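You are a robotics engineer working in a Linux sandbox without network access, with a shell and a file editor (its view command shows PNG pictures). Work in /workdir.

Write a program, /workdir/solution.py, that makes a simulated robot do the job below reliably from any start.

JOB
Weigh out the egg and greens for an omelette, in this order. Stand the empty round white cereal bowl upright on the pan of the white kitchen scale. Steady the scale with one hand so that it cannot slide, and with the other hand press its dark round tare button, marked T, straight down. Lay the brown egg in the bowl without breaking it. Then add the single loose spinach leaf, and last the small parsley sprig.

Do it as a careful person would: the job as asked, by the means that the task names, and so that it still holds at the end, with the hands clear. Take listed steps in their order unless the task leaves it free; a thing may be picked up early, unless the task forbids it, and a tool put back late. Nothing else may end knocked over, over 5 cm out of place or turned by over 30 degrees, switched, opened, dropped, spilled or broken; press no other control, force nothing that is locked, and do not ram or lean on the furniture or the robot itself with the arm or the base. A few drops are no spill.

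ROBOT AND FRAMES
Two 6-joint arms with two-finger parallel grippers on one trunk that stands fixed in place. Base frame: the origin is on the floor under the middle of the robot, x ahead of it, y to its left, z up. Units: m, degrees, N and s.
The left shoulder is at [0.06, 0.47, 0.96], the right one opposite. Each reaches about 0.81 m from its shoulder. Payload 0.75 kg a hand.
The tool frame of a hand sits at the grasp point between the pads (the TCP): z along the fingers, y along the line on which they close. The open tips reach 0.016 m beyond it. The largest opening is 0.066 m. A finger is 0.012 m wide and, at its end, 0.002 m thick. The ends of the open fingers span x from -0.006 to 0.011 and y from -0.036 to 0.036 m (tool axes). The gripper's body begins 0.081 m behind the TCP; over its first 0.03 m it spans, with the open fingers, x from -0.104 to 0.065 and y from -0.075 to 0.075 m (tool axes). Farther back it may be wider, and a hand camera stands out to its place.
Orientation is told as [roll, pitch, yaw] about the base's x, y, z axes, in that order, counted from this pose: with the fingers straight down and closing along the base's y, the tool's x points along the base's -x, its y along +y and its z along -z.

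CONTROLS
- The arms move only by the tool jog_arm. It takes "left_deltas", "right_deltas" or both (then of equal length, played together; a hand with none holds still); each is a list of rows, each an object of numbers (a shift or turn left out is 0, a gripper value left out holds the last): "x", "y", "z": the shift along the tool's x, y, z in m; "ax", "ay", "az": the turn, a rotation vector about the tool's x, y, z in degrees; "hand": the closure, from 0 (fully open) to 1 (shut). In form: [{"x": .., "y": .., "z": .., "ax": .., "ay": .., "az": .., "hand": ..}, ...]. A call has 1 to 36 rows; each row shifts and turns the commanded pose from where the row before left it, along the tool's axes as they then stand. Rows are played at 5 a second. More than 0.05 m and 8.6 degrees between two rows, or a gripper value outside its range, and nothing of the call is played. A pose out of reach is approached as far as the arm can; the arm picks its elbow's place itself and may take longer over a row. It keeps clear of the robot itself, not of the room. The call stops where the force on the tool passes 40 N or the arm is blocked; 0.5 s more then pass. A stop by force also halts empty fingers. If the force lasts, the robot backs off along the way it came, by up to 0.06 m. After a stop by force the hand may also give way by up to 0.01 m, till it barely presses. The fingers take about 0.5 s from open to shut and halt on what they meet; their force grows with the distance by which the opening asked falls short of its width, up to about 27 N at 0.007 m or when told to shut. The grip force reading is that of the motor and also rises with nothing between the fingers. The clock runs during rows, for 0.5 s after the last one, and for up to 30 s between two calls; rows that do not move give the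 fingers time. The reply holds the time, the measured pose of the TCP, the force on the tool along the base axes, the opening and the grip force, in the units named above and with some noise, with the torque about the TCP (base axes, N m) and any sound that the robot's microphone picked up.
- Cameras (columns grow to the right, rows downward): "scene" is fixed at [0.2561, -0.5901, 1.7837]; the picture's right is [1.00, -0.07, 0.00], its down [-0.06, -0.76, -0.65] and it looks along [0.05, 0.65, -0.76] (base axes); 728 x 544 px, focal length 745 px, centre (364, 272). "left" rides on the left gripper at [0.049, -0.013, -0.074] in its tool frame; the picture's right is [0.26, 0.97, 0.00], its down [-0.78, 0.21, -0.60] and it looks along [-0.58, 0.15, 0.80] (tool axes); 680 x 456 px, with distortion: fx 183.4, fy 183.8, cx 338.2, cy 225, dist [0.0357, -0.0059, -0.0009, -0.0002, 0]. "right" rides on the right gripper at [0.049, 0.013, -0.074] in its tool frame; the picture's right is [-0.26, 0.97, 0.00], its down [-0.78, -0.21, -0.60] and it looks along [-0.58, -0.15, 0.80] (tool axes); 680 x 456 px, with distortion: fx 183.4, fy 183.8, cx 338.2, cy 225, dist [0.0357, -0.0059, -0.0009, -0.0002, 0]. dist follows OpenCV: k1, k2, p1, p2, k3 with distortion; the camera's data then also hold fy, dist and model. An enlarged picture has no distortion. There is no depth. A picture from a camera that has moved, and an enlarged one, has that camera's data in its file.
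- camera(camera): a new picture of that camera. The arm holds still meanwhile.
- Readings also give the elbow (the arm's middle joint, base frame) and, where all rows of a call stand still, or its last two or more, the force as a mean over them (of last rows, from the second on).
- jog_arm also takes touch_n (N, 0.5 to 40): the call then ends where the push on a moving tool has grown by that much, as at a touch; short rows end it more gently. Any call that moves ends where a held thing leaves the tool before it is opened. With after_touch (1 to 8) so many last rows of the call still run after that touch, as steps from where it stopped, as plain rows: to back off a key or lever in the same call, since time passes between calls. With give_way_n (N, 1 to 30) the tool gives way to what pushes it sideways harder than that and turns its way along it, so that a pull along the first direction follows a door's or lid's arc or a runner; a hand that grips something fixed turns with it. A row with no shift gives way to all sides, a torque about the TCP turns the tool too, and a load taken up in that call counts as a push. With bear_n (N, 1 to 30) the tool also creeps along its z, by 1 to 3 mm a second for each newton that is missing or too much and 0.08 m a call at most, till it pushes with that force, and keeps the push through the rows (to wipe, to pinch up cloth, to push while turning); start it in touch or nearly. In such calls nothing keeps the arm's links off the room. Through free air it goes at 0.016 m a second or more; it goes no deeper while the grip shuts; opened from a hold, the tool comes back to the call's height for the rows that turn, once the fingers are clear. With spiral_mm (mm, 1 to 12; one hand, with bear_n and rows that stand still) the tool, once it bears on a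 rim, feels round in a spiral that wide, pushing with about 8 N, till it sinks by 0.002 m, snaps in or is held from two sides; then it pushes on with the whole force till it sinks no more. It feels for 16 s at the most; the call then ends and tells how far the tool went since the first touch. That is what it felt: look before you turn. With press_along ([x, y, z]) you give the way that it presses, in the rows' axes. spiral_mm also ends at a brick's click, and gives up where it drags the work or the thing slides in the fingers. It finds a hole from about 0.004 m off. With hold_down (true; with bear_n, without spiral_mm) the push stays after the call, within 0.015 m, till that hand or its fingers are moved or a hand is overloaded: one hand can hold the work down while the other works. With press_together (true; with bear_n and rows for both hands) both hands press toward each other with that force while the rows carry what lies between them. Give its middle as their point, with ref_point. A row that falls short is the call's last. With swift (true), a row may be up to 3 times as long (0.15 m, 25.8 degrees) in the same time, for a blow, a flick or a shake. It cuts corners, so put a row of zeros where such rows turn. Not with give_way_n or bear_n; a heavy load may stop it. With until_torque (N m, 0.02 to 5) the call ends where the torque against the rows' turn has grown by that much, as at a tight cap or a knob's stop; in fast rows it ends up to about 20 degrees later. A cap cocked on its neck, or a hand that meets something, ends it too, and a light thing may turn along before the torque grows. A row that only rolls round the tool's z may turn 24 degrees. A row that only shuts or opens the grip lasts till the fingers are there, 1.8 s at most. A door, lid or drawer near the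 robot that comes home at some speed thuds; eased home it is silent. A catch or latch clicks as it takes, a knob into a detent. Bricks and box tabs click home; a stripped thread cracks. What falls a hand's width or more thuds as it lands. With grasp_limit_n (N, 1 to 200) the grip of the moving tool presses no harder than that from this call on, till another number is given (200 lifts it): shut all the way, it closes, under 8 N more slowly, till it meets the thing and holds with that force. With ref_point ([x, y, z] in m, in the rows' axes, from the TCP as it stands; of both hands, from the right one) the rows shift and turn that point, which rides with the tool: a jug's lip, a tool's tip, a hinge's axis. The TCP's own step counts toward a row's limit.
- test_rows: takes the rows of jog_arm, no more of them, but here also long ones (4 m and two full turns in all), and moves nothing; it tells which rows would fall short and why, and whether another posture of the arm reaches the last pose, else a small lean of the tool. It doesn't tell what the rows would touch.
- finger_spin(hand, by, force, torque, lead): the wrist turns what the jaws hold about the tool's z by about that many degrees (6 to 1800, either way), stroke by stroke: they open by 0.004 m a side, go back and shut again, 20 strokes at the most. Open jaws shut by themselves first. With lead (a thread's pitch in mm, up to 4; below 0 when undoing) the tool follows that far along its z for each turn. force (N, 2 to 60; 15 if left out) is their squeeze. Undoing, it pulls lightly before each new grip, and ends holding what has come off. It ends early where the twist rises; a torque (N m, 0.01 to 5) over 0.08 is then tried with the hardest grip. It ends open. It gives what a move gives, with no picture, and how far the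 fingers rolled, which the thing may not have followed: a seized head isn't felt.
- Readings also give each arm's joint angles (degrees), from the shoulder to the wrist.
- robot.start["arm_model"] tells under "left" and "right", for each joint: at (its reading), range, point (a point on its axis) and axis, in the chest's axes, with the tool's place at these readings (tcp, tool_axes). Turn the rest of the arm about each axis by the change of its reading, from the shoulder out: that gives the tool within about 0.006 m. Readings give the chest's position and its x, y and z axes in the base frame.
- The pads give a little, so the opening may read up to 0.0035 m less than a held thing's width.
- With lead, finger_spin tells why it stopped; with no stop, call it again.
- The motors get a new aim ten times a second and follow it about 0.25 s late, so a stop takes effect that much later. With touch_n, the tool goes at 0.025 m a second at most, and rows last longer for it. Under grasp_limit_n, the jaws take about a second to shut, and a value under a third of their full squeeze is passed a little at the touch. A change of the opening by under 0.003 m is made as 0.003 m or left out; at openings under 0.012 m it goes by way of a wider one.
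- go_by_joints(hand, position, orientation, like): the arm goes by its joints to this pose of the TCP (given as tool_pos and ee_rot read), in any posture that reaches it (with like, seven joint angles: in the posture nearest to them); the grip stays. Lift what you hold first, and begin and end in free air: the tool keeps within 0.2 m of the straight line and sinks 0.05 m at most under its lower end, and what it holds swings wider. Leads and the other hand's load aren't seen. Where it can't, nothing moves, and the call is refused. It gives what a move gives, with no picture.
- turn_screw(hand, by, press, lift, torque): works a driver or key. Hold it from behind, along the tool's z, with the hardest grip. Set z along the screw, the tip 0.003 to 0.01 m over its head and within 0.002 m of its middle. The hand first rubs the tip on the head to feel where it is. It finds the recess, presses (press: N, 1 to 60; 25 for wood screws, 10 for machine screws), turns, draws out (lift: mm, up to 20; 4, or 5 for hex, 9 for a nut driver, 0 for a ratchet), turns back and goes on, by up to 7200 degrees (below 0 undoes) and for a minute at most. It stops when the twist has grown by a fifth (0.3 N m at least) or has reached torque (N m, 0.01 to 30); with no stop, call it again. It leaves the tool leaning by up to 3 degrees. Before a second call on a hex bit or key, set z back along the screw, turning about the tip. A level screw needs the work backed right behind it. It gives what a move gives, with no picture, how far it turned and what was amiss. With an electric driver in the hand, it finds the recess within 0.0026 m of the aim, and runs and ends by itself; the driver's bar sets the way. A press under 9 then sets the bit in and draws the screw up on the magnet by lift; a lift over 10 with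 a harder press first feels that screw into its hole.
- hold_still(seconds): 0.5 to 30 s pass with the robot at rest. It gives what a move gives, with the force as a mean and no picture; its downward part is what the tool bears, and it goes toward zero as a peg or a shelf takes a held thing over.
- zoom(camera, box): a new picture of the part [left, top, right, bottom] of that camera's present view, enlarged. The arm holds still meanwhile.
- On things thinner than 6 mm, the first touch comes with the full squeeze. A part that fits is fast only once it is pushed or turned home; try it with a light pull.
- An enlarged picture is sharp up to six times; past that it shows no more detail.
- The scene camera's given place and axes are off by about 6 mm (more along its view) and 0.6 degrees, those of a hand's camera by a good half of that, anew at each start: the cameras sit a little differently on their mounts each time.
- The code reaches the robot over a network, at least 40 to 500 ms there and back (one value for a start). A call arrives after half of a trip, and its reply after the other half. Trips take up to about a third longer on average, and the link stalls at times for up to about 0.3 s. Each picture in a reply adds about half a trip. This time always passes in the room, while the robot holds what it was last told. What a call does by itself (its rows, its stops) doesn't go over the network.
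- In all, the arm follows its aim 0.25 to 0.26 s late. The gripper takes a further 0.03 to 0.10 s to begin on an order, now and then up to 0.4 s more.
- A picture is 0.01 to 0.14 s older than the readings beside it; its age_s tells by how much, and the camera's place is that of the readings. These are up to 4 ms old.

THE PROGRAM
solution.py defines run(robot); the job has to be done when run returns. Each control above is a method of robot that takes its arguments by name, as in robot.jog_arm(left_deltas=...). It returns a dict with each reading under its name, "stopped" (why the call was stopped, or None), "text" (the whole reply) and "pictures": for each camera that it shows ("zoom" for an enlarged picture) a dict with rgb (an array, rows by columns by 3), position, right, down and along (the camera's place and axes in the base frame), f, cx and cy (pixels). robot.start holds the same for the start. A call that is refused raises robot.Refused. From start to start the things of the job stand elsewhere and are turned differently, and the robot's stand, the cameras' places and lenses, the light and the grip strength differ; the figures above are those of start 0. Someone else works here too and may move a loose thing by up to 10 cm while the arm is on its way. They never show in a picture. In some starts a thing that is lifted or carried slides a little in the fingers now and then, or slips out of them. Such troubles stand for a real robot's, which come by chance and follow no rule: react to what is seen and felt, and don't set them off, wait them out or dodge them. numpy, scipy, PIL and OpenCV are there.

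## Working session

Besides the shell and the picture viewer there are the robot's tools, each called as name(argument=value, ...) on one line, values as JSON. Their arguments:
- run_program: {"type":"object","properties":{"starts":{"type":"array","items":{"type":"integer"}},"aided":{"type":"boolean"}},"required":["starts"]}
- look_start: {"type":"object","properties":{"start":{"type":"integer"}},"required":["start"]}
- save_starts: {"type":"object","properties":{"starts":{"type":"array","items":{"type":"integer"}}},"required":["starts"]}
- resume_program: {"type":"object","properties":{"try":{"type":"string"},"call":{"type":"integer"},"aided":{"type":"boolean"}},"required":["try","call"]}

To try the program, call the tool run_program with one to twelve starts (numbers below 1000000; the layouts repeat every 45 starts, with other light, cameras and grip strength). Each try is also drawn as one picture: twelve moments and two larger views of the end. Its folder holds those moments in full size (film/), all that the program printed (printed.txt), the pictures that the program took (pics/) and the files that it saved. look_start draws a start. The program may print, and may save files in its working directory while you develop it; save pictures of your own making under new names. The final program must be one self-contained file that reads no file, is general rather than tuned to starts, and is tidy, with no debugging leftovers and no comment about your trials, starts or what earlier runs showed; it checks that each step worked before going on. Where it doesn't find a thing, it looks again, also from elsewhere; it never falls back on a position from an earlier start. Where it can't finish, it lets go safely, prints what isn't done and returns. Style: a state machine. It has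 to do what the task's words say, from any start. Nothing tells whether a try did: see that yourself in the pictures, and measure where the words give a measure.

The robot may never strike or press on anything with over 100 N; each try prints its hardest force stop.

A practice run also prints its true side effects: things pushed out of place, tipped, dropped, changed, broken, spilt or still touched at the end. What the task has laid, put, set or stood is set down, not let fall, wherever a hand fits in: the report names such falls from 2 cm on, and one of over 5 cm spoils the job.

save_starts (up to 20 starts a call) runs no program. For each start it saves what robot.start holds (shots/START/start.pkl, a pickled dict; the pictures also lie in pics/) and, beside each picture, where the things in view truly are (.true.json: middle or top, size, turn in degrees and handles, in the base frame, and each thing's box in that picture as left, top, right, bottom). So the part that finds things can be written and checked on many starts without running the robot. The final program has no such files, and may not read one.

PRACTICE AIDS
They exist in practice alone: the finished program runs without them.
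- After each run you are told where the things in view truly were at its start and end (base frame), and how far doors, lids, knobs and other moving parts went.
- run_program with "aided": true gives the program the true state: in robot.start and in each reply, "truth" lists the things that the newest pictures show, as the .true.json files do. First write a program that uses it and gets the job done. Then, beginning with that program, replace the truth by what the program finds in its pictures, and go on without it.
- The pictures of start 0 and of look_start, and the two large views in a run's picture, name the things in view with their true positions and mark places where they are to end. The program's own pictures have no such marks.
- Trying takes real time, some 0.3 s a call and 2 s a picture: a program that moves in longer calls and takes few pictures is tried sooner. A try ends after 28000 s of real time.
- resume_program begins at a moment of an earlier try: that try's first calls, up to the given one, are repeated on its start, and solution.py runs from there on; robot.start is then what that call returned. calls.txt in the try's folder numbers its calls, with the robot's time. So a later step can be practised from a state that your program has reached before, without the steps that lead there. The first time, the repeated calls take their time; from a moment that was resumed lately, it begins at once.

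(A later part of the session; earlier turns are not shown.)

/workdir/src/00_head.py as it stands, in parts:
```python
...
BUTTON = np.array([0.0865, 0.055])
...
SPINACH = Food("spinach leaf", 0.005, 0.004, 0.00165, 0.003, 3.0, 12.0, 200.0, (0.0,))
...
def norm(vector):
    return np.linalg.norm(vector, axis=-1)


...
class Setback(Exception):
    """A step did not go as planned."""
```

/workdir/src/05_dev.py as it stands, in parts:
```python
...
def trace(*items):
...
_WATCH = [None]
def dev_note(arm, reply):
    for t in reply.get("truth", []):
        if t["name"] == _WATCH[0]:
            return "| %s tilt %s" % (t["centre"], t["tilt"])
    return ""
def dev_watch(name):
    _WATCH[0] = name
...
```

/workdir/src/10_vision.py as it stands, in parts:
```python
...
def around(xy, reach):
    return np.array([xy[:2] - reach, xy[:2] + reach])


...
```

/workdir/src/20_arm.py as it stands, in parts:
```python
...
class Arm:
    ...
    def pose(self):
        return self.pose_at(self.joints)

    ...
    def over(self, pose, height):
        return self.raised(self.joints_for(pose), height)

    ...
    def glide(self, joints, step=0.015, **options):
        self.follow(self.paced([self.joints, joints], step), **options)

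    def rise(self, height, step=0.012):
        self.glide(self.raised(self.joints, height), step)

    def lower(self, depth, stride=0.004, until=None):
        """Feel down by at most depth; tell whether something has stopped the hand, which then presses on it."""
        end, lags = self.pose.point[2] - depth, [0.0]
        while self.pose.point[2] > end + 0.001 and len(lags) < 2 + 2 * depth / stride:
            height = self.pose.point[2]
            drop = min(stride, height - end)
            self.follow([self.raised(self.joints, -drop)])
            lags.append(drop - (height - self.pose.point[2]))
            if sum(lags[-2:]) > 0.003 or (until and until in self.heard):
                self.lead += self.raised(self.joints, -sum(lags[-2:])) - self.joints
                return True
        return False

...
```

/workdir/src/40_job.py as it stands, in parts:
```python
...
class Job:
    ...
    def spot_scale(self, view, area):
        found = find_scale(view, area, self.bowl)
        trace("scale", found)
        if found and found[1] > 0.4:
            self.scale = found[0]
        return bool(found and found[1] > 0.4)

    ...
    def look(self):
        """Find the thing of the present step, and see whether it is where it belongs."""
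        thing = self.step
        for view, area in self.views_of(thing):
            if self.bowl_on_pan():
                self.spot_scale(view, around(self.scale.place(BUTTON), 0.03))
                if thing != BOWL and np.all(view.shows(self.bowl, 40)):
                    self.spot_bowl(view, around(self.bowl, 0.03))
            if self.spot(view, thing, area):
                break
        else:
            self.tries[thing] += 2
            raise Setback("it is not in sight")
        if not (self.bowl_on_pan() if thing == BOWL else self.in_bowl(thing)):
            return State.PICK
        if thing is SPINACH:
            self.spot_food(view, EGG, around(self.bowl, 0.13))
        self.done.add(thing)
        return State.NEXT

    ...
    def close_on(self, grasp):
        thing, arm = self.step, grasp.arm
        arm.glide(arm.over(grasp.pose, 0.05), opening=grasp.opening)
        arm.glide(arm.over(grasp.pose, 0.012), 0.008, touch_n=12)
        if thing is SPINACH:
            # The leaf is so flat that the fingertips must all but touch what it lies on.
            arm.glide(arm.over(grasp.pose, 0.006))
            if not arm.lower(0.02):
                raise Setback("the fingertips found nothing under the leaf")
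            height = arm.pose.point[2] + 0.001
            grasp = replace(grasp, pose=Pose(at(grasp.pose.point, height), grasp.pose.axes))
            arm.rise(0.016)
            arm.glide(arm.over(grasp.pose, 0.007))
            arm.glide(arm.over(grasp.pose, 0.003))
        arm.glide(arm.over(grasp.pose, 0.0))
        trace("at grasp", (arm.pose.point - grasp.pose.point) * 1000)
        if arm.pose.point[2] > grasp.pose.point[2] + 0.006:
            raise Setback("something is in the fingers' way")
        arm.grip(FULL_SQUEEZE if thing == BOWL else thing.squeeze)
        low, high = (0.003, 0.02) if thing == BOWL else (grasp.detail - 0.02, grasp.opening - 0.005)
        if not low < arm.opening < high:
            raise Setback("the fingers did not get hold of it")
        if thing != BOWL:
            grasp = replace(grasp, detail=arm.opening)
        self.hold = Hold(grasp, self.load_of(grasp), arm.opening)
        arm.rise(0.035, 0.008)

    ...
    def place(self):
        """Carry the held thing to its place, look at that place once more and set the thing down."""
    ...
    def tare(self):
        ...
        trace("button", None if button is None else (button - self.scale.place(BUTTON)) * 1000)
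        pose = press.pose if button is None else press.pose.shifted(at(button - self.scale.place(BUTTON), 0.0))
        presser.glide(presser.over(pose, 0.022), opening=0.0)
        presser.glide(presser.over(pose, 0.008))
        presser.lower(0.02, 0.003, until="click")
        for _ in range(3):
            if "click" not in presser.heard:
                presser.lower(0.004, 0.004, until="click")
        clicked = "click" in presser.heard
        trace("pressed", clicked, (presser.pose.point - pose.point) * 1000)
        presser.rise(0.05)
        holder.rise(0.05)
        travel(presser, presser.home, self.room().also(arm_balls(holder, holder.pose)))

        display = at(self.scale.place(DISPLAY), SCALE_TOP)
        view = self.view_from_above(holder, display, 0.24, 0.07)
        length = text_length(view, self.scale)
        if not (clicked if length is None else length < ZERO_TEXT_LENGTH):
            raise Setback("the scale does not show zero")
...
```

```bash
cd /workdir && grep -v "^     miss" runs/014_start5/log.txt | cut -c1-230 | awk '/===== TARE/{f=1} f' | head -120
```

```text
===== TARE cereal bowl
tare right cost 2.0 lean 0 L 0.485 roll 27 at [ 0.3515 -0.1257  0.937 ] open 0.000  left cost 2.0 lean 48 L 0.452 roll 79 at [ 0.3548 -0.0074  0.935 ] open 0.000 99
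  jog right 71.0000 17 [ 0.3077 -0.4837  1.1464] L 0.467 F 14 7.0000 o 0.0659   | [0.466, -0.072, 0.952] tilt 0
  jog left 76.1000 21 [ 0.3577 -0.0045  0.978 ] L 0.459 F 5 4.9000 o 0.0000   | [0.466, -0.072, 0.952] tilt 0
  jog left 77.5000 3 [ 0.3544 -0.0093  0.9545] L 0.459 F 6 5.4000 o 0.0000   | [0.466, -0.072, 0.952] tilt 0
  jog left 78.7000 2 [ 0.3546 -0.0071  0.9416] L 0.459 F 7 3.0000 o 0.0000   | [0.466, -0.072, 0.952] tilt 0
  jog left 79.8000 1 [ 0.3541 -0.0068  0.937 ] L 0.459 F 11 2.1000 o 0.0000   | [0.466, -0.072, 0.952] tilt 0
  jog left 80.9000 1 [ 0.3535 -0.0069  0.933 ] L 0.459 F 11 1.4000 o 0.0000   | [0.466, -0.072, 0.952] tilt 0
  jog left 82.0000 1 [ 0.3539 -0.0071  0.9325] L 0.459 F 11 5.7000 o 0.0000   | [0.466, -0.072, 0.952] tilt 0
steady [-0.8397  0.2948 -2.5548]
  jog right 86.0000 16 [ 0.3494 -0.1274  0.9978] L 0.497 F 16 -2.7000 o 0.0331   | [0.466, -0.072, 0.952] tilt 0
  look right v008
button [-4.1351 -0.9846]
  jog right 88.2000 4 [ 0.3481 -0.1246  0.9605] L 0.495 F 5 4.5000 o 0.0000   | [0.466, -0.072, 0.952] tilt 0
  jog right 89.6000 3 [ 0.3462 -0.1281  0.9443] L 0.494 F 6 0.9000 o 0.0000   | [0.466, -0.072, 0.952] tilt 0
  jog right 90.6000 1 [ 0.3463 -0.1282  0.9422] L 0.494 F 5 3.3000 o 0.0000   | [0.466, -0.072, 0.952] tilt 0
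  jog right 91.6000 1 [ 0.3459 -0.1286  0.9389] L 0.494 F 6 4.1000 o 0.0000   | [0.466, -0.072, 0.952] tilt 0
  jog right 92.6000 1 [ 0.3459 -0.1285  0.9363] L 0.494 F 10 3.1000 o 0.0000 click  | [0.466, -0.072, 0.952] tilt 0
pressed True [-1.4639 -1.8153 -0.6593]
  jog right 94.7000 6 [ 0.3466 -0.1298  0.9766] L 0.494 F 9 -6.3000 o 0.0000   | [0.466, -0.072, 0.952] tilt 0
  jog left 96.7000 6 [ 0.3549 -0.0071  0.9743] L 0.460 F 15 -4.9000 o 0.0000   | [0.466, -0.072, 0.952] tilt 0
  jog right 100.7000 16 [ 0.3077 -0.4851  1.1469] L 0.466 F 14 7.2000 o 0.0000   | [0.466, -0.072, 0.952] tilt 0
  jog left 103.5000 10 [ 0.3236 -0.0279  1.0787] L 0.569 F 27 -11.5000 o 0.0655   | [0.466, -0.072, 0.952] tilt 0
  look left v009
text 32.2549 131.2017 0.0290 0
===== NEXT cereal bowl
===== LOOK egg
  jog left 108.9000 21 [0.3098 0.4703 1.1475] L 0.466 F 14 7.7000 o 0.0655   | [0.425, -0.261, 0.919] tilt 98
  jog right 112.1000 12 [ 0.4418 -0.2614  1.0493] L 0.538 F 19 -6.0000 o 0.0655   | [0.425, -0.261, 0.919] tilt 98
  look right v010
scale None
bowl [(np.float32(0.032350667), array([ 0.4578, -0.1092,  0.918 ]))]
food egg (array([ 0.4177, -0.27  ]), 173, np.float64(0.054), np.float64(0.041), True, 0.9)
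===== PICK egg
grasp right cost 2.4 lean 0 L 0.443 roll 33 at [ 0.4202 -0.2703  0.924 ] open 0.063 0.04142850262330798
  jog right 115.4000 7 [ 0.4196 -0.2693  0.9999] L 0.460 F 19 3.1000 o 0.0655   | [0.425, -0.261, 0.919] tilt 98
  look right v011
food egg (array([ 0.4157, -0.2705]), 173, np.float64(0.055), np.float64(0.041), True, 0.9)
grasp right cost 0.0 lean 0 L 0.441 roll 33 at [ 0.4182 -0.2709  0.924 ] open 0.063 0.04121605872426308
  jog right 117.4000 3 [ 0.4199 -0.2713  0.9779] L 0.457 F 7 6.9000 o 0.0655   | [0.425, -0.261, 0.919] tilt 98
  jog right 119.5000 7 [ 0.4185 -0.2704  0.9514] L 0.457 F 6 -0.5000 o 0.0655  STOP stopped in row 5 (right hand): the force on the tool changed by as much as was asked; the commanded pose now lies on the row's line, as far along 
SETBACK the right arm was stopped
===== RECOVER egg
  jog right 121.7000 7 [ 0.4154 -0.2721  1.0165] L 0.457 F 15 2.9000 o 0.0655   | [0.425, -0.261, 0.919] tilt 98
===== NEXT egg
===== LOOK egg
  jog right 123.9000 7 [ 0.4344 -0.2586  1.0543] L 0.535 F 20 -8.0000 o 0.0655   | [0.425, -0.261, 0.919] tilt 98
  look right v012
scale None
bowl [(np.float32(0.029746212), array([ 0.4553, -0.1082,  0.918 ]))]
food egg (array([ 0.4177, -0.2698]), 173, np.float64(0.054), np.float64(0.041), True, 0.9)
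===== PICK egg
grasp right cost 2.4 lean 0 L 0.443 roll 33 at [ 0.4202 -0.2702  0.924 ] open 0.063 0.04138244015256316
  jog right 127.1000 7 [ 0.4217 -0.2724  0.9987] L 0.460 F 18 3.5000 o 0.0655   | [0.425, -0.261, 0.919] tilt 98
  look right v013
food egg (array([ 0.4156, -0.2705]), 173, np.float64(0.055), np.float64(0.041), True, 0.9)
grasp right cost 0.0 lean 0 L 0.441 roll 33 at [ 0.4181 -0.2708  0.924 ] open 0.063 0.041212699308674064
  jog right 129.0000 3 [ 0.4174 -0.2692  0.9758] L 0.456 F 4 4.1000 o 0.0655   | [0.425, -0.261, 0.919] tilt 98
  jog right 130.5000 6 [ 0.4169 -0.2706  0.9635] L 0.457 F 10 -7.5000 o 0.0655  STOP stopped in row 3 (right hand): the force on the tool changed by as much as was asked; the commanded pose now lies on the row's line, as far along
SETBACK the right arm was stopped
===== RECOVER egg
  jog right 132.3000 5 [ 0.4145 -0.2724  1.0149] L 0.460 F 9 -5.5000 o 0.0655   | [0.425, -0.261, 0.919] tilt 98
===== NEXT egg
===== LOOK egg
  jog right 134.6000 7 [ 0.4336 -0.2589  1.0528] L 0.534 F 22 -8.4000 o 0.0655   | [0.425, -0.261, 0.919] tilt 98
  look right v014
scale None
bowl [(np.float32(0.03503907), array([ 0.4563, -0.1097,  0.918 ]))]
food egg (array([ 0.4178, -0.2697]), 173, np.float64(0.054), np.float64(0.041), True, 0.9)
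===== PICK egg
grasp right cost 2.4 lean 0 L 0.443 roll 33 at [ 0.4202 -0.2701  0.924 ] open 0.064 0.04150817445364663
  jog right 137.8000 7 [ 0.4214 -0.2699  1.002 ] L 0.460 F 18 2.5000 o 0.0655   | [0.425, -0.261, 0.919] tilt 98
  look right v015
food egg (array([ 0.4158, -0.2703]), 173, np.float64(0.055), np.float64(0.041), True, 0.9)
grasp right cost 0.0 lean 0 L 0.442 roll 33 at [ 0.4183 -0.2707  0.924 ] open 0.063 0.04113152569201124
  jog right 139.8000 3 [ 0.4199 -0.2699  0.9745] L 0.457 F 7 7.2000 o 0.0655   | [0.425, -0.261, 0.919] tilt 98
  jog right 142.2000 6 [ 0.4177 -0.2713  0.9369] L 0.457 F 6 0.3000 o 0.0655   | [0.425, -0.261, 0.919] tilt 98
  jog right 143.4000 2 [ 0.42   -0.2693  0.9258] L 0.460 F 16 -1.8000 o 0.0655   | [0.425, -0.261, 0.919] tilt 98
at grasp [1.7055 1.4048 1.7906]
  jog right 146.4000 2 [ 0.4214 -0.2687  0.9253] L 0.460 F 6 3.3000 o 0.0392   | [0.425, -0.259, 0.919] tilt 98
  jog right 147.5000 1 [ 0.4215 -0.2686  0.9253] L 0.460 F 5 1.9000 o 0.0392   | [0.425, -0.259, 0.919] tilt 98
  jog right 149.5000 6 [ 0.4229 -0.2679  0.9623] L 0.460 F 13 -3.8000 o 0.0392   | [0.427, -0.258, 0.956] tilt 102
===== PLACE egg
goal right cost 2.5 lean 12 L 0.552 roll -3 at [ 0.4618 -0.0771  0.9499] open 0.049 52
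  jog right 153.7000 14 [ 0.4558 -0.083   1.0324] L 0.564 F 26 -8.2000 o 0.0392   | [0.461, -0.078, 1.021] tilt 118
  look right v016
bowl [(np.float32(0.21954894), array([ 0.4588, -0.0817,  0.918 ]))]
  jog right 156.4000 7 [ 0.462  -0.0747  0.9726] L 0.566 F 23 -4.5000 o 0.0392   | [0.467, -0.071, 0.962] tilt 113
  jog right 157.9000 3 [ 0.4605 -0.0777  0.9584] L 0.566 F 4 3.7000 o 0.0392   | [0.465, -0.075, 0.948] tilt 110
  jog right 158.9000 1 [ 0.4597 -0.0782  0.957 ] L 0.565 F 7 4.1000 o 0.0392   | [0.465, -0.075, 0.946] tilt 110
  jog right 159.9000 1 [ 0.4605 -0.0779  0.9559] L 0.565 F 16 2.1000 o 0.0392   | [0.465, -0.075, 0.946] tilt 107
landed True [-1.3099 -0.8066  5.9985]
  jog right 161.3000 2 [ 0.4598 -0.0786  0.9503] L 0.565 F 5 5.1000 o 0.0493   | [0.465, -0.075, 0.945] tilt 98
  jog right 163.9000 9 [ 0.4549 -0.0826  1.043 ] L 0.565 F 28 6.9000 o 0.0493   | [0.465, -0.075, 0.945] tilt 98
===== LOOK egg
  jog right 165.3000 3 [ 0.4352 -0.1025  1.0796] L 0.557 F 25 7.0000 o 0.0659   | [0.465, -0.075, 0.945] tilt 98
  look right v017
scale None
bowl [(np.float64(0.5905633926391601), array([ 0.4603, -0.0792,  0.918 ]))]
food egg (array([ 0.461 , -0.0812]), -136, np.float64(0.058), np.float64(0.042), True, np.float64(0.926))
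===== NEXT egg
===== LOOK spinach leaf
  jog right 168.4000 8 [ 0.3395 -0.2451  1.0594] L 0.478 F 18 3.8000 o 0.0659   | [0.327, -0.252, 0.904] tilt 10
  look right v018
scale None
food spinach leaf (array([ 0.3187, -0.258 ]), 104, np.float64(0.053), np.float64(0.04), True, 0.9)
===== PICK spinach leaf
grasp right cost 10.1 lean 0 L 0.371 roll -68 at [ 0.3177 -0.2557  0.918 ] open 0.062 0.03989030303164011
  jog right 172.3000 11 [ 0.3154 -0.2551  0.9966] L 0.385 F 15 3.2000 o 0.0659   | [0.327, -0.252, 0.904] tilt 10
  look right v019
food spinach leaf (array([ 0.317 , -0.2588]), 105, np.float64(0.051), np.float64(0.04), True, 0.9)
grasp right cost 0.1 lean 0 L 0.369 roll -68 at [ 0.3159 -0.2565  0.918 ] open 0.062 0.039548098662673496
  jog right 174.3000 3 [ 0.3179 -0.256   0.9676] L 0.384 F 5 5.0000 o 0.0630   | [0.327, -0.252, 0.904] tilt 10
  jog right 176.6000 6 [ 0.3163 -0.2546  0.9306] L 0.384 F 6 2.7000 o 0.0630   | [0.327, -0.252, 0.904] tilt 10
  jog right 177.8000 2 [ 0.3166 -0.2561  0.925 ] L 0.385 F 14 -3.0000 o 0.0630   | [0.327, -0.252, 0.904] tilt 10
  jog right 178.8000 1 [ 0.3165 -0.2564  0.9212] L 0.385 F 10 0.4000 o 0.0630   | [0.327, -0.252, 0.904] tilt 10
  jog right 179.8000 1 [ 0.3162 -0.2567  0.9174] L 0.385 F 10 1.1000 o 0.0630   | [0.327, -0.252, 0.904] tilt 10
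  jog right 180.8000 1 [ 0.3167 -0.2568  0.9157] L 0.386 F 10 4.9000 o 0.0626   | [0.327, -0.252, 0.904] tilt 10
  jog right 181.9000 1 [ 0.3172 -0.2567  0.9156] L 0.386 F 17 9.6000 o 0.0619   | [0.327, -0.252, 0.904] tilt 10
  jog right 183.4000 3 [ 0.3184 -0.2558  0.9324] L 0.387 F 9 -6.4000 o 0.0630   | [0.327, -0.252, 0.904] tilt 10
```

```bash
cd /workdir && grep -v "^     miss" runs/014_start5/log.txt | cut -c1-200 | awk '/===== TARE/{f=1} f' | sed -n 121,200p
```

```text
  jog right 184.6000 2 [ 0.3147 -0.2567  0.923 ] L 0.382 F 6 5.7000 o 0.0630   | [0.327, -0.252, 0.904] tilt 10
  jog right 185.9000 2 [ 0.3177 -0.2543  0.9211] L 0.385 F 13 -2.0000 o 0.0630   | [0.327, -0.252, 0.904] tilt 10
  jog right 187.1000 2 [ 0.3155 -0.2572  0.9156] L 0.383 F 7 7.4000 o 0.0630   | [0.327, -0.252, 0.904] tilt 10
at grasp [-0.3313 -0.6856 -0.9928]
  jog right 192.9000 2 [ 0.3167 -0.2576  0.9154] L 0.383 F 4 3.6000 o 0.0400   | [0.33, -0.251, 0.904] tilt 10
  jog right 194.0000 1 [ 0.3167 -0.2576  0.9154] L 0.383 F 5 3.5000 o 0.0400   | [0.33, -0.251, 0.904] tilt 10
  jog right 196.0000 6 [ 0.3171 -0.2567  0.9518] L 0.383 F 13 -4.4000 o 0.0396   | [0.331, -0.25, 0.941] tilt 10
===== PLACE spinach leaf
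goal right cost 10.1 lean 18 L 0.520 roll -3 at [ 0.4455 -0.0936  0.9771] open 0.050 1526
  jog right 200.5000 16 [ 0.4374 -0.0989  1.0632] L 0.534 F 21 -8.4000 o 0.0396   | [0.449, -0.088, 1.049] tilt 17
  look right v020
bowl [(np.float64(0.5366631811791724), array([ 0.4593, -0.0807,  0.918 ]))]
  jog right 203.3000 7 [ 0.4432 -0.0946  1.0004] L 0.532 F 5 5.3000 o 0.0396   | [0.454, -0.085, 0.986] tilt 11
  jog right 204.8000 3 [ 0.4445 -0.0972  0.9841] L 0.532 F 20 -4.0000 o 0.0396   | [0.455, -0.088, 0.969] tilt 8
  jog right 205.7000 1 [ 0.4446 -0.0972  0.9819] L 0.532 F 12 -0.5000 o 0.0396   | [0.455, -0.088, 0.967] tilt 8
  jog right 206.8000 1 [ 0.4453 -0.097   0.9775] L 0.532 F 11 1.0000 o 0.0396   | [0.455, -0.089, 0.962] tilt 20
landed False [ 0.8031 -1.9126  0.3837]
  jog right 208.2000 2 [ 0.4452 -0.0975  0.9755] L 0.532 F 21 -4.4000 o 0.0497   | [0.481, -0.096, 0.947] tilt 88
  jog right 210.9000 9 [ 0.4387 -0.1045  1.0644] L 0.532 F 10 -3.3000 o 0.0497   | [0.481, -0.1, 0.941] tilt 132
===== LOOK spinach leaf
  jog right 212.3000 3 [ 0.4231 -0.1131  1.0831] L 0.555 F 23 -10.3000 o 0.0655   | [0.481, -0.1, 0.941] tilt 132
  look right v021
scale None
bowl [(np.float64(0.6347821209881757), array([ 0.4598, -0.0792,  0.918 ]))]
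food spinach leaf (array([ 0.4865, -0.106 ]), -144, np.float64(0.048), np.float64(0.024), np.False_, np.float64(0.934))
food egg (array([ 0.4611, -0.0811]), -136, np.float64(0.058), np.float64(0.042), True, np.float64(0.926))
===== NEXT spinach leaf
===== LOOK parsley sprig
  jog right 217.0000 16 [ 0.3076 -0.4844  1.151 ] L 0.469 F 16 8.1000 o 0.0655   | [0.286, 0.12, 0.921] tilt 21
  jog left 220.8000 15 [0.2843 0.1184 1.0454] L 0.514 F 17 -6.6000 o 0.0655   | [0.286, 0.12, 0.921] tilt 21
  look left v022
scale None
food parsley sprig (array([0.2669, 0.1348]), -165, np.float64(0.072), np.float64(0.032), True, 0.9)
===== PICK parsley sprig
grasp right cost 10.4 lean 31 L 0.560 roll 46 at [0.2581 0.1347 0.9229] open 0.057 0.03537154034470874
  jog left 226.5000 15 [0.3147 0.4678 1.1448] L 0.468 F 14 7.1000 o 0.0655   | [0.286, 0.12, 0.921] tilt 21
  jog right 232.9000 28 [0.2599 0.1323 0.9863] L 0.568 F 24 -3.8000 o 0.0655   | [0.286, 0.12, 0.921] tilt 21
  look right v023
food parsley sprig (array([0.2673, 0.1361]), -165, np.float64(0.08), np.float64(0.037), True, 0.9)
grasp right cost 2.1 lean 31 L 0.560 roll 46 at [0.2601 0.1337 0.9235] open 0.066 0.04458289061214145
  jog right 234.9000 2 [0.2581 0.1366 0.9741] L 0.567 F 6 4.0000 o 0.0655   | [0.286, 0.12, 0.921] tilt 21
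  jog right 236.2000 6 [0.2593 0.135  0.9671] L 0.569 F 21 -6.2000 o 0.0655  STOP stopped in row 2 (right hand): the force on the tool changed by as much as was asked; the commanded pose now lies on t
SETBACK the right arm was stopped
===== RECOVER parsley sprig
  jog right 238.0000 5 [0.2595 0.137  0.9972] L 0.575 F 8 -7.7000 o 0.0655   | [0.286, 0.12, 0.921] tilt 21
===== NEXT parsley sprig
===== LOOK parsley sprig
  jog right 244.5000 28 [ 0.3109 -0.4909  1.1439] L 0.468 F 14 6.5000 o 0.0655   | [0.286, 0.12, 0.921] tilt 21
  jog left 248.4000 15 [0.2817 0.1193 1.0477] L 0.512 F 17 -5.7000 o 0.0655   | [0.286, 0.12, 0.921] tilt 21
  look left v024
scale None
food parsley sprig (array([0.2671, 0.1344]), -165, np.float64(0.072), np.float64(0.033), True, 0.9)
===== PICK parsley sprig
grasp right cost 9.9 lean 31 L 0.560 roll 47 at [0.2581 0.1345 0.9229] open 0.057 0.03522309058382031
  jog left 254.1000 15 [0.315  0.4681 1.1452] L 0.468 F 15 8.2000 o 0.0655   | [0.286, 0.12, 0.921] tilt 21
  jog right 260.6000 28 [0.2575 0.1319 0.9853] L 0.566 F 24 -3.1000 o 0.0655   | [0.286, 0.12, 0.921] tilt 21
  look right v025
food parsley sprig (array([0.2672, 0.1361]), -165, np.float64(0.08), np.float64(0.037), True, 0.9)
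grasp right cost 2.1 lean 31 L 0.559 roll 46 at [0.2602 0.1333 0.9235] open 0.066 0.0447259901307471
  jog right 262.4000 2 [0.2608 0.1356 0.9769] L 0.567 F 9 2.5000 o 0.0655   | [0.286, 0.12, 0.921] tilt 21
  jog right 263.7000 7 [0.2612 0.1353 0.9706] L 0.567 F 19 4.1000 o 0.0655  STOP stopped in row 2 (right hand): the force on the tool changed by as much as was asked; the commanded pose now lies on th
SETBACK the right arm was stopped
===== RECOVER parsley sprig
  jog right 265.6000 5 [0.2612 0.134  1.0023] L 0.567 F 29 4.0000 o 0.0655   | [0.286, 0.12, 0.921] tilt 21
===== NEXT parsley sprig
===== LOOK parsley sprig
  jog right 272.0000 28 [ 0.3093 -0.4892  1.1407] L 0.466 F 15 6.9000 o 0.0655   | [0.286, 0.12, 0.921] tilt 21
  jog left 275.8000 15 [0.2796 0.1166 1.0479] L 0.512 F 17 -5.1000 o 0.0655   | [0.286, 0.12, 0.921] tilt 21
  look left v026
scale None
food parsley sprig (array([0.2668, 0.1346]), -165, np.float64(0.072), np.float64(0.033), True, 0.9)
===== PICK parsley sprig
grasp right cost 10.1 lean 31 L 0.559 roll 46 at [0.2579 0.1344 0.9229] open 0.057 0.035270122803789536
  jog left 281.5000 15 [0.3172 0.4677 1.146 ] L 0.470 F 15 8.7000 o 0.0655   | [0.286, 0.12, 0.921] tilt 21
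  jog right 287.9000 28 [0.259  0.1331 0.993 ] L 0.566 F 24 -3.1000 o 0.0655   | [0.286, 0.12, 0.921] tilt 21
  look right v027
food parsley sprig (array([0.2669, 0.1361]), -165, np.float64(0.08), np.float64(0.037), True, 0.9)
grasp right cost 2.1 lean 31 L 0.559 roll 46 at [0.2598 0.1334 0.9235] open 0.066 0.044570332889788865
  jog right 290.2000 3 [0.2599 0.1338 0.9745] L 0.568 F 17 -1.6000 o 0.0655   | [0.286, 0.12, 0.921] tilt 21
  jog right 291.6000 6 [0.2601 0.1332 0.9742] L 0.570 F 21 -5.2000 o 0.0655  STOP stopped in row 3 (right hand): the force on the tool changed by as much as was asked; the commanded pose now lies on t
```

```bash
cd /workdir && ls runs/014_start5 | grep -v "^v0" ; cat runs/014_start5/printed.txt | head -20; head -c 1500 runs/014_start5/calls.txt; cat build.py; grep -v "^     miss" runs/014_start5/log.txt | cut -c1-200 | awk '/===== TARE/{exit} 1'
```

```text
calls.txt
film
film.png
log.txt
pics
printed.txt
solution.py
While laying the egg in the bowl: the right arm was stopped.
While laying the egg in the bowl: the right arm was stopped.
While adding the parsley sprig: the right arm was stopped.
While adding the parsley sprig: the right arm was stopped.
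While adding the parsley sprig: the right arm was stopped.
While adding the parsley sprig: the right arm was stopped.
While adding the parsley sprig: the right arm was stopped.
While adding the parsley sprig: the right arm was stopped.
While adding the parsley sprig: the right arm was stopped.
While adding the parsley sprig: the right arm was stopped.
Not done: adding the parsley sprig.
1 1.1 s zoom
2 6.2 s jog_arm
3 8.9 s jog_arm
4 9.2 s zoom
5 11.5 s jog_arm
6 11.8 s zoom
7 12.5 s zoom
8 16.7 s jog_arm
9 21.1 s jog_arm
10 21.5 s zoom
11 23.5 s jog_arm
12 23.8 s zoom
13 26.5 s jog_arm
14 26.8 s zoom
15 31.0 s jog_arm
16 31.3 s zoom
17 33.2 s jog_arm
18 35.8 s jog_arm
19 37.0 s jog_arm
20 38.4 s jog_arm
21 39.5 s jog_arm
22 41.5 s jog_arm
23 45.0 s jog_arm
24 46.2 s jog_arm
25 47.6 s jog_arm
26 48.8 s jog_arm
27 49.8 s jog_arm
28 50.8 s jog_arm
29 53.0 s jog_arm
30 55.5 s jog_arm
31 60.7 s jog_arm
32 65.0 s jog_arm
33 65.2 s zoom
34 71.0 s jog_arm
35 76.1 s jog_arm
36 77.5 s jog_arm
37 78.7 s jog_arm
38 79.8 s jog_arm
39 80.9 s jog_arm
40 82.0 s jog_arm
41 86.0 s jog_arm
42 86.4 s zoom
43 88.2 s jog_arm
44 89.6 s jog_arm
45 90.6 s jog_arm
46 91.6 s jog_arm
47 92.6 s jog_arm
48 94.7 s jog_arm
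49 96.7 s jog_arm
50 100.7 s jog_arm
51 103.5 s jog_arm
52 103.8 s zoom
53 108.9 s jog_arm
54 112.1 s jog_arm
55 112.4 s zoom
56 115.4 s jog_arm
57 115.8 s zoom
58 117.4 s jog_arm
59 119.5 s jog_arm
60 121.7 s jog_arm
61 123.9 s jog_arm
62 124.2 s zoom
63 127.1 s jog_arm
64 127.4 s zoom
65 129.0 s jog_arm
66 130.5 s jog_arm
67 132.3 s jog_arm
68 134.6 s jog_arm
69 134.9 s zoom
70 137.8 s jog_arm
71 138.2 s zoom
72 139.8 s jog_arm
73 142.2 s jog_arm
74 143.4 s jog_arm
75 146.4 s jog_arm
76 147.5 s jog_arm
77 149.5 s jog_arm
78 153.7 s jog_arm
79 154.0 s zoom
80 156.4 s jog_arm
81 157.9 s jog_arm
82 158.9 s jog_arm
83 159.9 s jog_arm
84 161.3 s jog_arm
85 163.9 s jog_arm
8import glob,sys,re
final='final' in sys.argv
extra=[a for a in sys.argv[1:] if a.endswith('.py')]
parts=[]
for f in sorted(glob.glob('/workdir/src/*.py'))+extra:
    if final and 'dev' in f.split('/')[-1]: continue
    t=open(f).read()
    if final: t=''.join(l for l in t.splitlines(True) if not l.lstrip().startswith('trace('))
    parts.append(t.rstrip('\n')+'\n')
open('/workdir/solution.py','w').write('\n\n'.join(parts))
compile(open('/workdir/solution.py').read(),'solution.py','exec')
print('built',sum(p.count('\n') for p in parts),'lines')
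===== SURVEY cereal bowl
scale (Scale(xy=array([ 0.4363, -0.0725]), angle=np.float64(3.1304812615632986)), np.float32(0.96417016))
bowl [(np.float64(0.9932927449544271), array([0.4275, 0.1355, 0.9   ]))]
food egg (array([ 0.4215, -0.2693]), 165, np.float64(0.054), np.float64(0.042), True, 0.9)
food spinach leaf (array([ 0.3225, -0.2573]), 96, np.float64(0.06), np.float64(0.041), True, 0.9)
food parsley sprig (array([0.2695, 0.1349]), -170, np.float64(0.076), np.float64(0.035), False, 0.9)
===== CALIBRATE cereal bowl
mount right [-0.0028 -0.0007  0.0025]
  jog left 6.2000 20 [0.3187 0.4716 1.149 ] L 0.467 F 16 9.6000 o 0.0659   | [0.433, 0.142, 0.934] tilt 0
  jog right 8.9000 9 [ 0.3619 -0.155   1.1766] L 0.536 F 23 13.1000 o 0.0659   | [0.433, 0.142, 0.934] tilt 0
  look right v001
sight right 0.9881 [-11.637   15.0331  -2.0998] [1.5804 3.7742 2.1401]
calibrate right 3.4475 [ 1.8 -0.9  1.4 -5.  -1.4  2.4] [-9.2616 -1.2977]
  jog right 11.5000 5 [ 0.4045 -0.1044  1.1064] L 0.563 F 23 -10.7000 o 0.0659   | [0.433, 0.142, 0.934] tilt 0
  look right v002
sight right 0.7500 [-0.6804  0.889   2.0323] [-0.1669  0.4197  0.0468]
calibrate right 4.5008 [ 1.5 -0.5  1.  -4.9 -1.8  2.1] [-13.6235  -2.9454]
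mount left [-0.0036 -0.0001  0.0047]
  jog right 16.7000 16 [ 0.3077 -0.4819  1.1465] L 0.467 F 14 6.9000 o 0.0659   | [0.433, 0.142, 0.934] tilt 0
  jog left 21.1000 18 [0.36   0.0371 1.1557] L 0.568 F 24 -11.9000 o 0.0659   | [0.433, 0.142, 0.934] tilt 0
  look left v003
sight left 0.9889 [ 4.1775  8.8659 -3.033 ] [0.0328 2.349  1.9189]
calibrate left 1.1124 [-1.2 -0.3  0.8  1.3 -1.6  1.3] [-5.6537 -0.3361]
  jog left 23.5000 4 [ 0.387  -0.0051  1.0942] L 0.572 F 25 -9.4000 o 0.0659   | [0.433, 0.142, 0.934] tilt 0
  look left v004
sight left 0.8971 [-1.8899 -0.0716  0.0846] [ 0.1069  0.1966 -0.2117]
calibrate left 2.5602 [-0.6 -0.4  0.9  1.  -1.7  1.9] [-8.7671 -3.2377]
===== NEXT cereal bowl
===== LOOK cereal bowl
  jog left 26.5000 7 [0.4216 0.1446 1.0959] L 0.562 F 18 3.4000 o 0.0659   | [0.433, 0.142, 0.934] tilt 0
  look left v005
bowl [(np.float64(0.9079669952392578), array([0.4275, 0.1365, 0.9   ]))]
===== PICK cereal bowl
grasp left cost 0.1 lean 16 L 0.415 roll 89 at [0.3745 0.1812 0.953 ] open 0.042 [0.4275 0.1365 0.9   ]
  jog left 31.0000 15 [0.3707 0.1834 1.0335] L 0.424 F 17 4.5000 o 0.0659   | [0.433, 0.142, 0.934] tilt 0
  look left v006
bowl [(np.float64(0.8739513397216797), array([0.4245, 0.1375, 0.9   ]))]
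grasp left cost 0.0 lean 16 L 0.413 roll 89 at [0.3716 0.1824 0.953 ] open 0.042 [0.4245 0.1375 0.9   ]
  jog left 33.2000 4 [0.369  0.1829 1.0079] L 0.420 F 6 5.6000 o 0.0421   | [0.433, 0.142, 0.934] tilt 0
  jog left 35.8000 7 [0.3716 0.1823 0.9632] L 0.419 F 4 2.6000 o 0.0421   | [0.433, 0.142, 0.934] tilt 0
  jog left 37.0000 2 [0.3697 0.1851 0.9509] L 0.420 F 14 -2.9000 o 0.0421   | [0.433, 0.142, 0.934] tilt 0
at grasp [-1.9154  2.7839 -2.1017]
  jog left 38.4000 2 [0.3704 0.1849 0.9516] L 0.420 F 5 5.0000 o 0.0104   | [0.432, 0.142, 0.934] tilt 0
  jog left 39.5000 1 [0.3704 0.1849 0.9516] L 0.420 F 6 5.5000 o 0.0104   | [0.432, 0.142, 0.934] tilt 0
  jog left 41.5000 6 [0.3693 0.186  0.9818] L 0.420 F 14 -5.7000 o 0.0101   | [0.43, 0.142, 0.962] tilt 3
===== PLACE cereal bowl
goal left cost 0.1 lean 22 L 0.562 roll 89 at [ 0.4115 -0.0181  0.971 ] open 0.042 [ 0.4543 -0.0727  0.918 ]
  jog left 45.0000 13 [ 0.4088 -0.016   1.0011] L 0.566 F 27 -9.8000 o 0.0101   | [0.461, -0.069, 0.986] tilt 3
  jog left 46.2000 2 [ 0.4124 -0.0177  0.9948] L 0.567 F 24 -6.6000 o 0.0101   | [0.463, -0.07, 0.98] tilt 3
  jog left 47.6000 3 [ 0.413  -0.019   0.9807] L 0.567 F 3 2.3000 o 0.0101   | [0.464, -0.072, 0.964] tilt 2
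  jog left 48.8000 1 [ 0.4129 -0.0188  0.9738] L 0.567 F 11 -2.0000 o 0.0101   | [0.464, -0.071, 0.956] tilt 2
  jog left 49.8000 1 [ 0.4134 -0.0197  0.9727] L 0.567 F 10 -2.6000 o 0.0101   | [0.465, -0.072, 0.955] tilt 2
  jog left 50.8000 1 [ 0.413  -0.0195  0.9702] L 0.567 F 25 -6.9000 o 0.0101   | [0.465, -0.072, 0.953] tilt 2
landed True [ 1.4979 -1.4492 -0.7515]
  jog left 53.0000 2 [ 0.413  -0.0194  0.9702] L 0.567 F 3 -1.5000 o 0.0421   | [0.466, -0.072, 0.952] tilt 0
  jog left 55.5000 8 [ 0.4089 -0.0141  1.0503] L 0.566 F 30 7.6000 o 0.0421   | [0.466, -0.072, 0.952] tilt 0
===== LOOK cereal bowl
  jog left 60.7000 22 [0.314  0.4721 1.1491] L 0.469 F 16 8.4000 o 0.0421   | [0.466, -0.072, 0.952] tilt 0
  jog right 65.0000 17 [ 0.422  -0.1009  1.1109] L 0.564 F 22 -9.2000 o 0.0659   | [0.466, -0.072, 0.952] tilt 0
  look right v007
scale None
bowl [(np.float64(0.6095224380493164), array([ 0.4608, -0.0782,  0.918 ]))]
===== NEXT cereal bowl
```

```bash
cd /workdir && python3 - <<'EOF'
import re
p='src/40_job.py'; t=open(p).read()
t=t.replace('''        arm.glide(arm.over(grasp.pose, 0.05), opening=grasp.opening)
        arm.glide(arm.over(grasp.pose, 0.012), 0.008, touch_n=12)
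        if thing is SPINACH:
            # The leaf is so flat that the fingertips must all but touch what it lies on.
            arm.glide(arm.over(grasp.pose, 0.006))
            if not arm.lower(0.02):
''','''        arm.glide(arm.over(grasp.pose, 0.045), opening=grasp.opening)
        arm.descend(grasp.pose, (0.032, 0.021, 0.010))
        if thing is SPINACH:
            # The leaf is so flat that the fingertips must all but touch what it lies on.
            if not arm.lower(0.024):
''')
t=t.replace('''            arm.rise(0.016)
            arm.glide(arm.over(grasp.pose, 0.007))
            arm.glide(arm.over(grasp.pose, 0.003))
        arm.glide(arm.over(grasp.pose, 0.0))
        trace("at grasp", (arm.pose.point - grasp.pose.point) * 1000)
        if arm.pose.point[2] > grasp.pose.point[2] + 0.006:
            raise Setback("something is in the fingers' way")
''','''            arm.rise(0.016)
            arm.descend(grasp.pose, (0.007, 0.003))
        arm.descend(grasp.pose, (0.0,))
        trace("at grasp", (arm.pose.point - grasp.pose.point) * 1000)
''')
t=t.replace('''        clicked = "click" in presser.heard
''','''        clicked = "click" in presser.heard
        presser.lower(0.003, 0.003)
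''')
t=t.replace('''self.spot_scale(view, around(self.scale.place(BUTTON), 0.03))''','''self.spot_scale(view, around(self.scale.place(BUTTON), 0.10))''')
open(p,'w').write(t)
p='src/20_arm.py'; t=open(p).read()
t=t.replace('''    def lower(self, depth''','''    def descend(self, pose, heights):
        """Come down toward the pose through the heights over it, as long as nothing is in the way."""
        for height in heights:
            self.glide(self.over(pose, height), 0.008)
            if self.pose.point[2] > pose.point[2] + height + 0.007:
                raise Setback("something is in the fingers' way")

    def lower(self, depth''')
open(p,'w').write(t)
p='src/05_dev.py'; t=open(p).read()
t=t.replace('''def dev_note(arm, reply):
    for t in reply.get("truth", []):
        if t["name"] == _WATCH[0]:
            return "| %s tilt %s" % (t["centre"], t["tilt"])
    return ""
''','''_LAST = {}
def dev_note(arm, reply):
    out = ""
    for t in reply.get("truth", []):
        c = np.array(t.get("centre", [0, 0, 0]))
        if t["name"] == _WATCH[0]:
            out = "| %s tilt %s" % (t["centre"], t["tilt"]) + out
        if t["name"] not in _LAST: _LAST[t["name"]] = c
        if norm(c - _LAST[t["name"]]) > 0.004:
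            if t["name"] != _WATCH[0] or norm(arm.pose.point - c) > 0.11:
                out += " MOVED %s %s->%s" % (t["name"], _LAST[t["name"]].tolist(), c.tolist())
            _LAST[t["name"]] = c
    other = "left" if arm.side == "right" else "right"
    if reply[other + "_tool_pos"][2] < 0.96: out += " other z %.4f Fz %.1f" % (reply[other + "_tool_pos"][2], reply[other + "_wrist_force"][2])
    return out
''')
open(p,'w').write(t)
EOF
python3 build.py
cat > dev/sum.py <<'EOF'
import sys,glob,re,os
for pat in sys.argv[1:]:
  for d in sorted(glob.glob('/workdir/runs/%s*'%pat)):
    if not os.path.exists(d+'/log.txt'): print(d,'no log'); continue
    L=open(d+'/log.txt').read().splitlines()
    print('##',os.path.basename(d), open(d+'/calls.txt').read().splitlines()[-1], '|', open(d+'/printed.txt').read().strip().splitlines()[-1][:200])
    st=''
    for i,l in enumerate(L):
        if l.startswith('====='): st=l[6:]
        if l.startswith('SETBACK'): print('   ',i,st,l[:150])
        elif 'MOVED' in l: print('   ',i,st,l[l.index('MOVED'):][:200])
        elif 'STOP' in l: print('   ',i,st,l[l.index('STOP'):][:130])
        elif l.startswith('goal') and 'RELAY' in l: print('   ',i,st,'relay')
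EOF
```

```text
built 1738 lines
```

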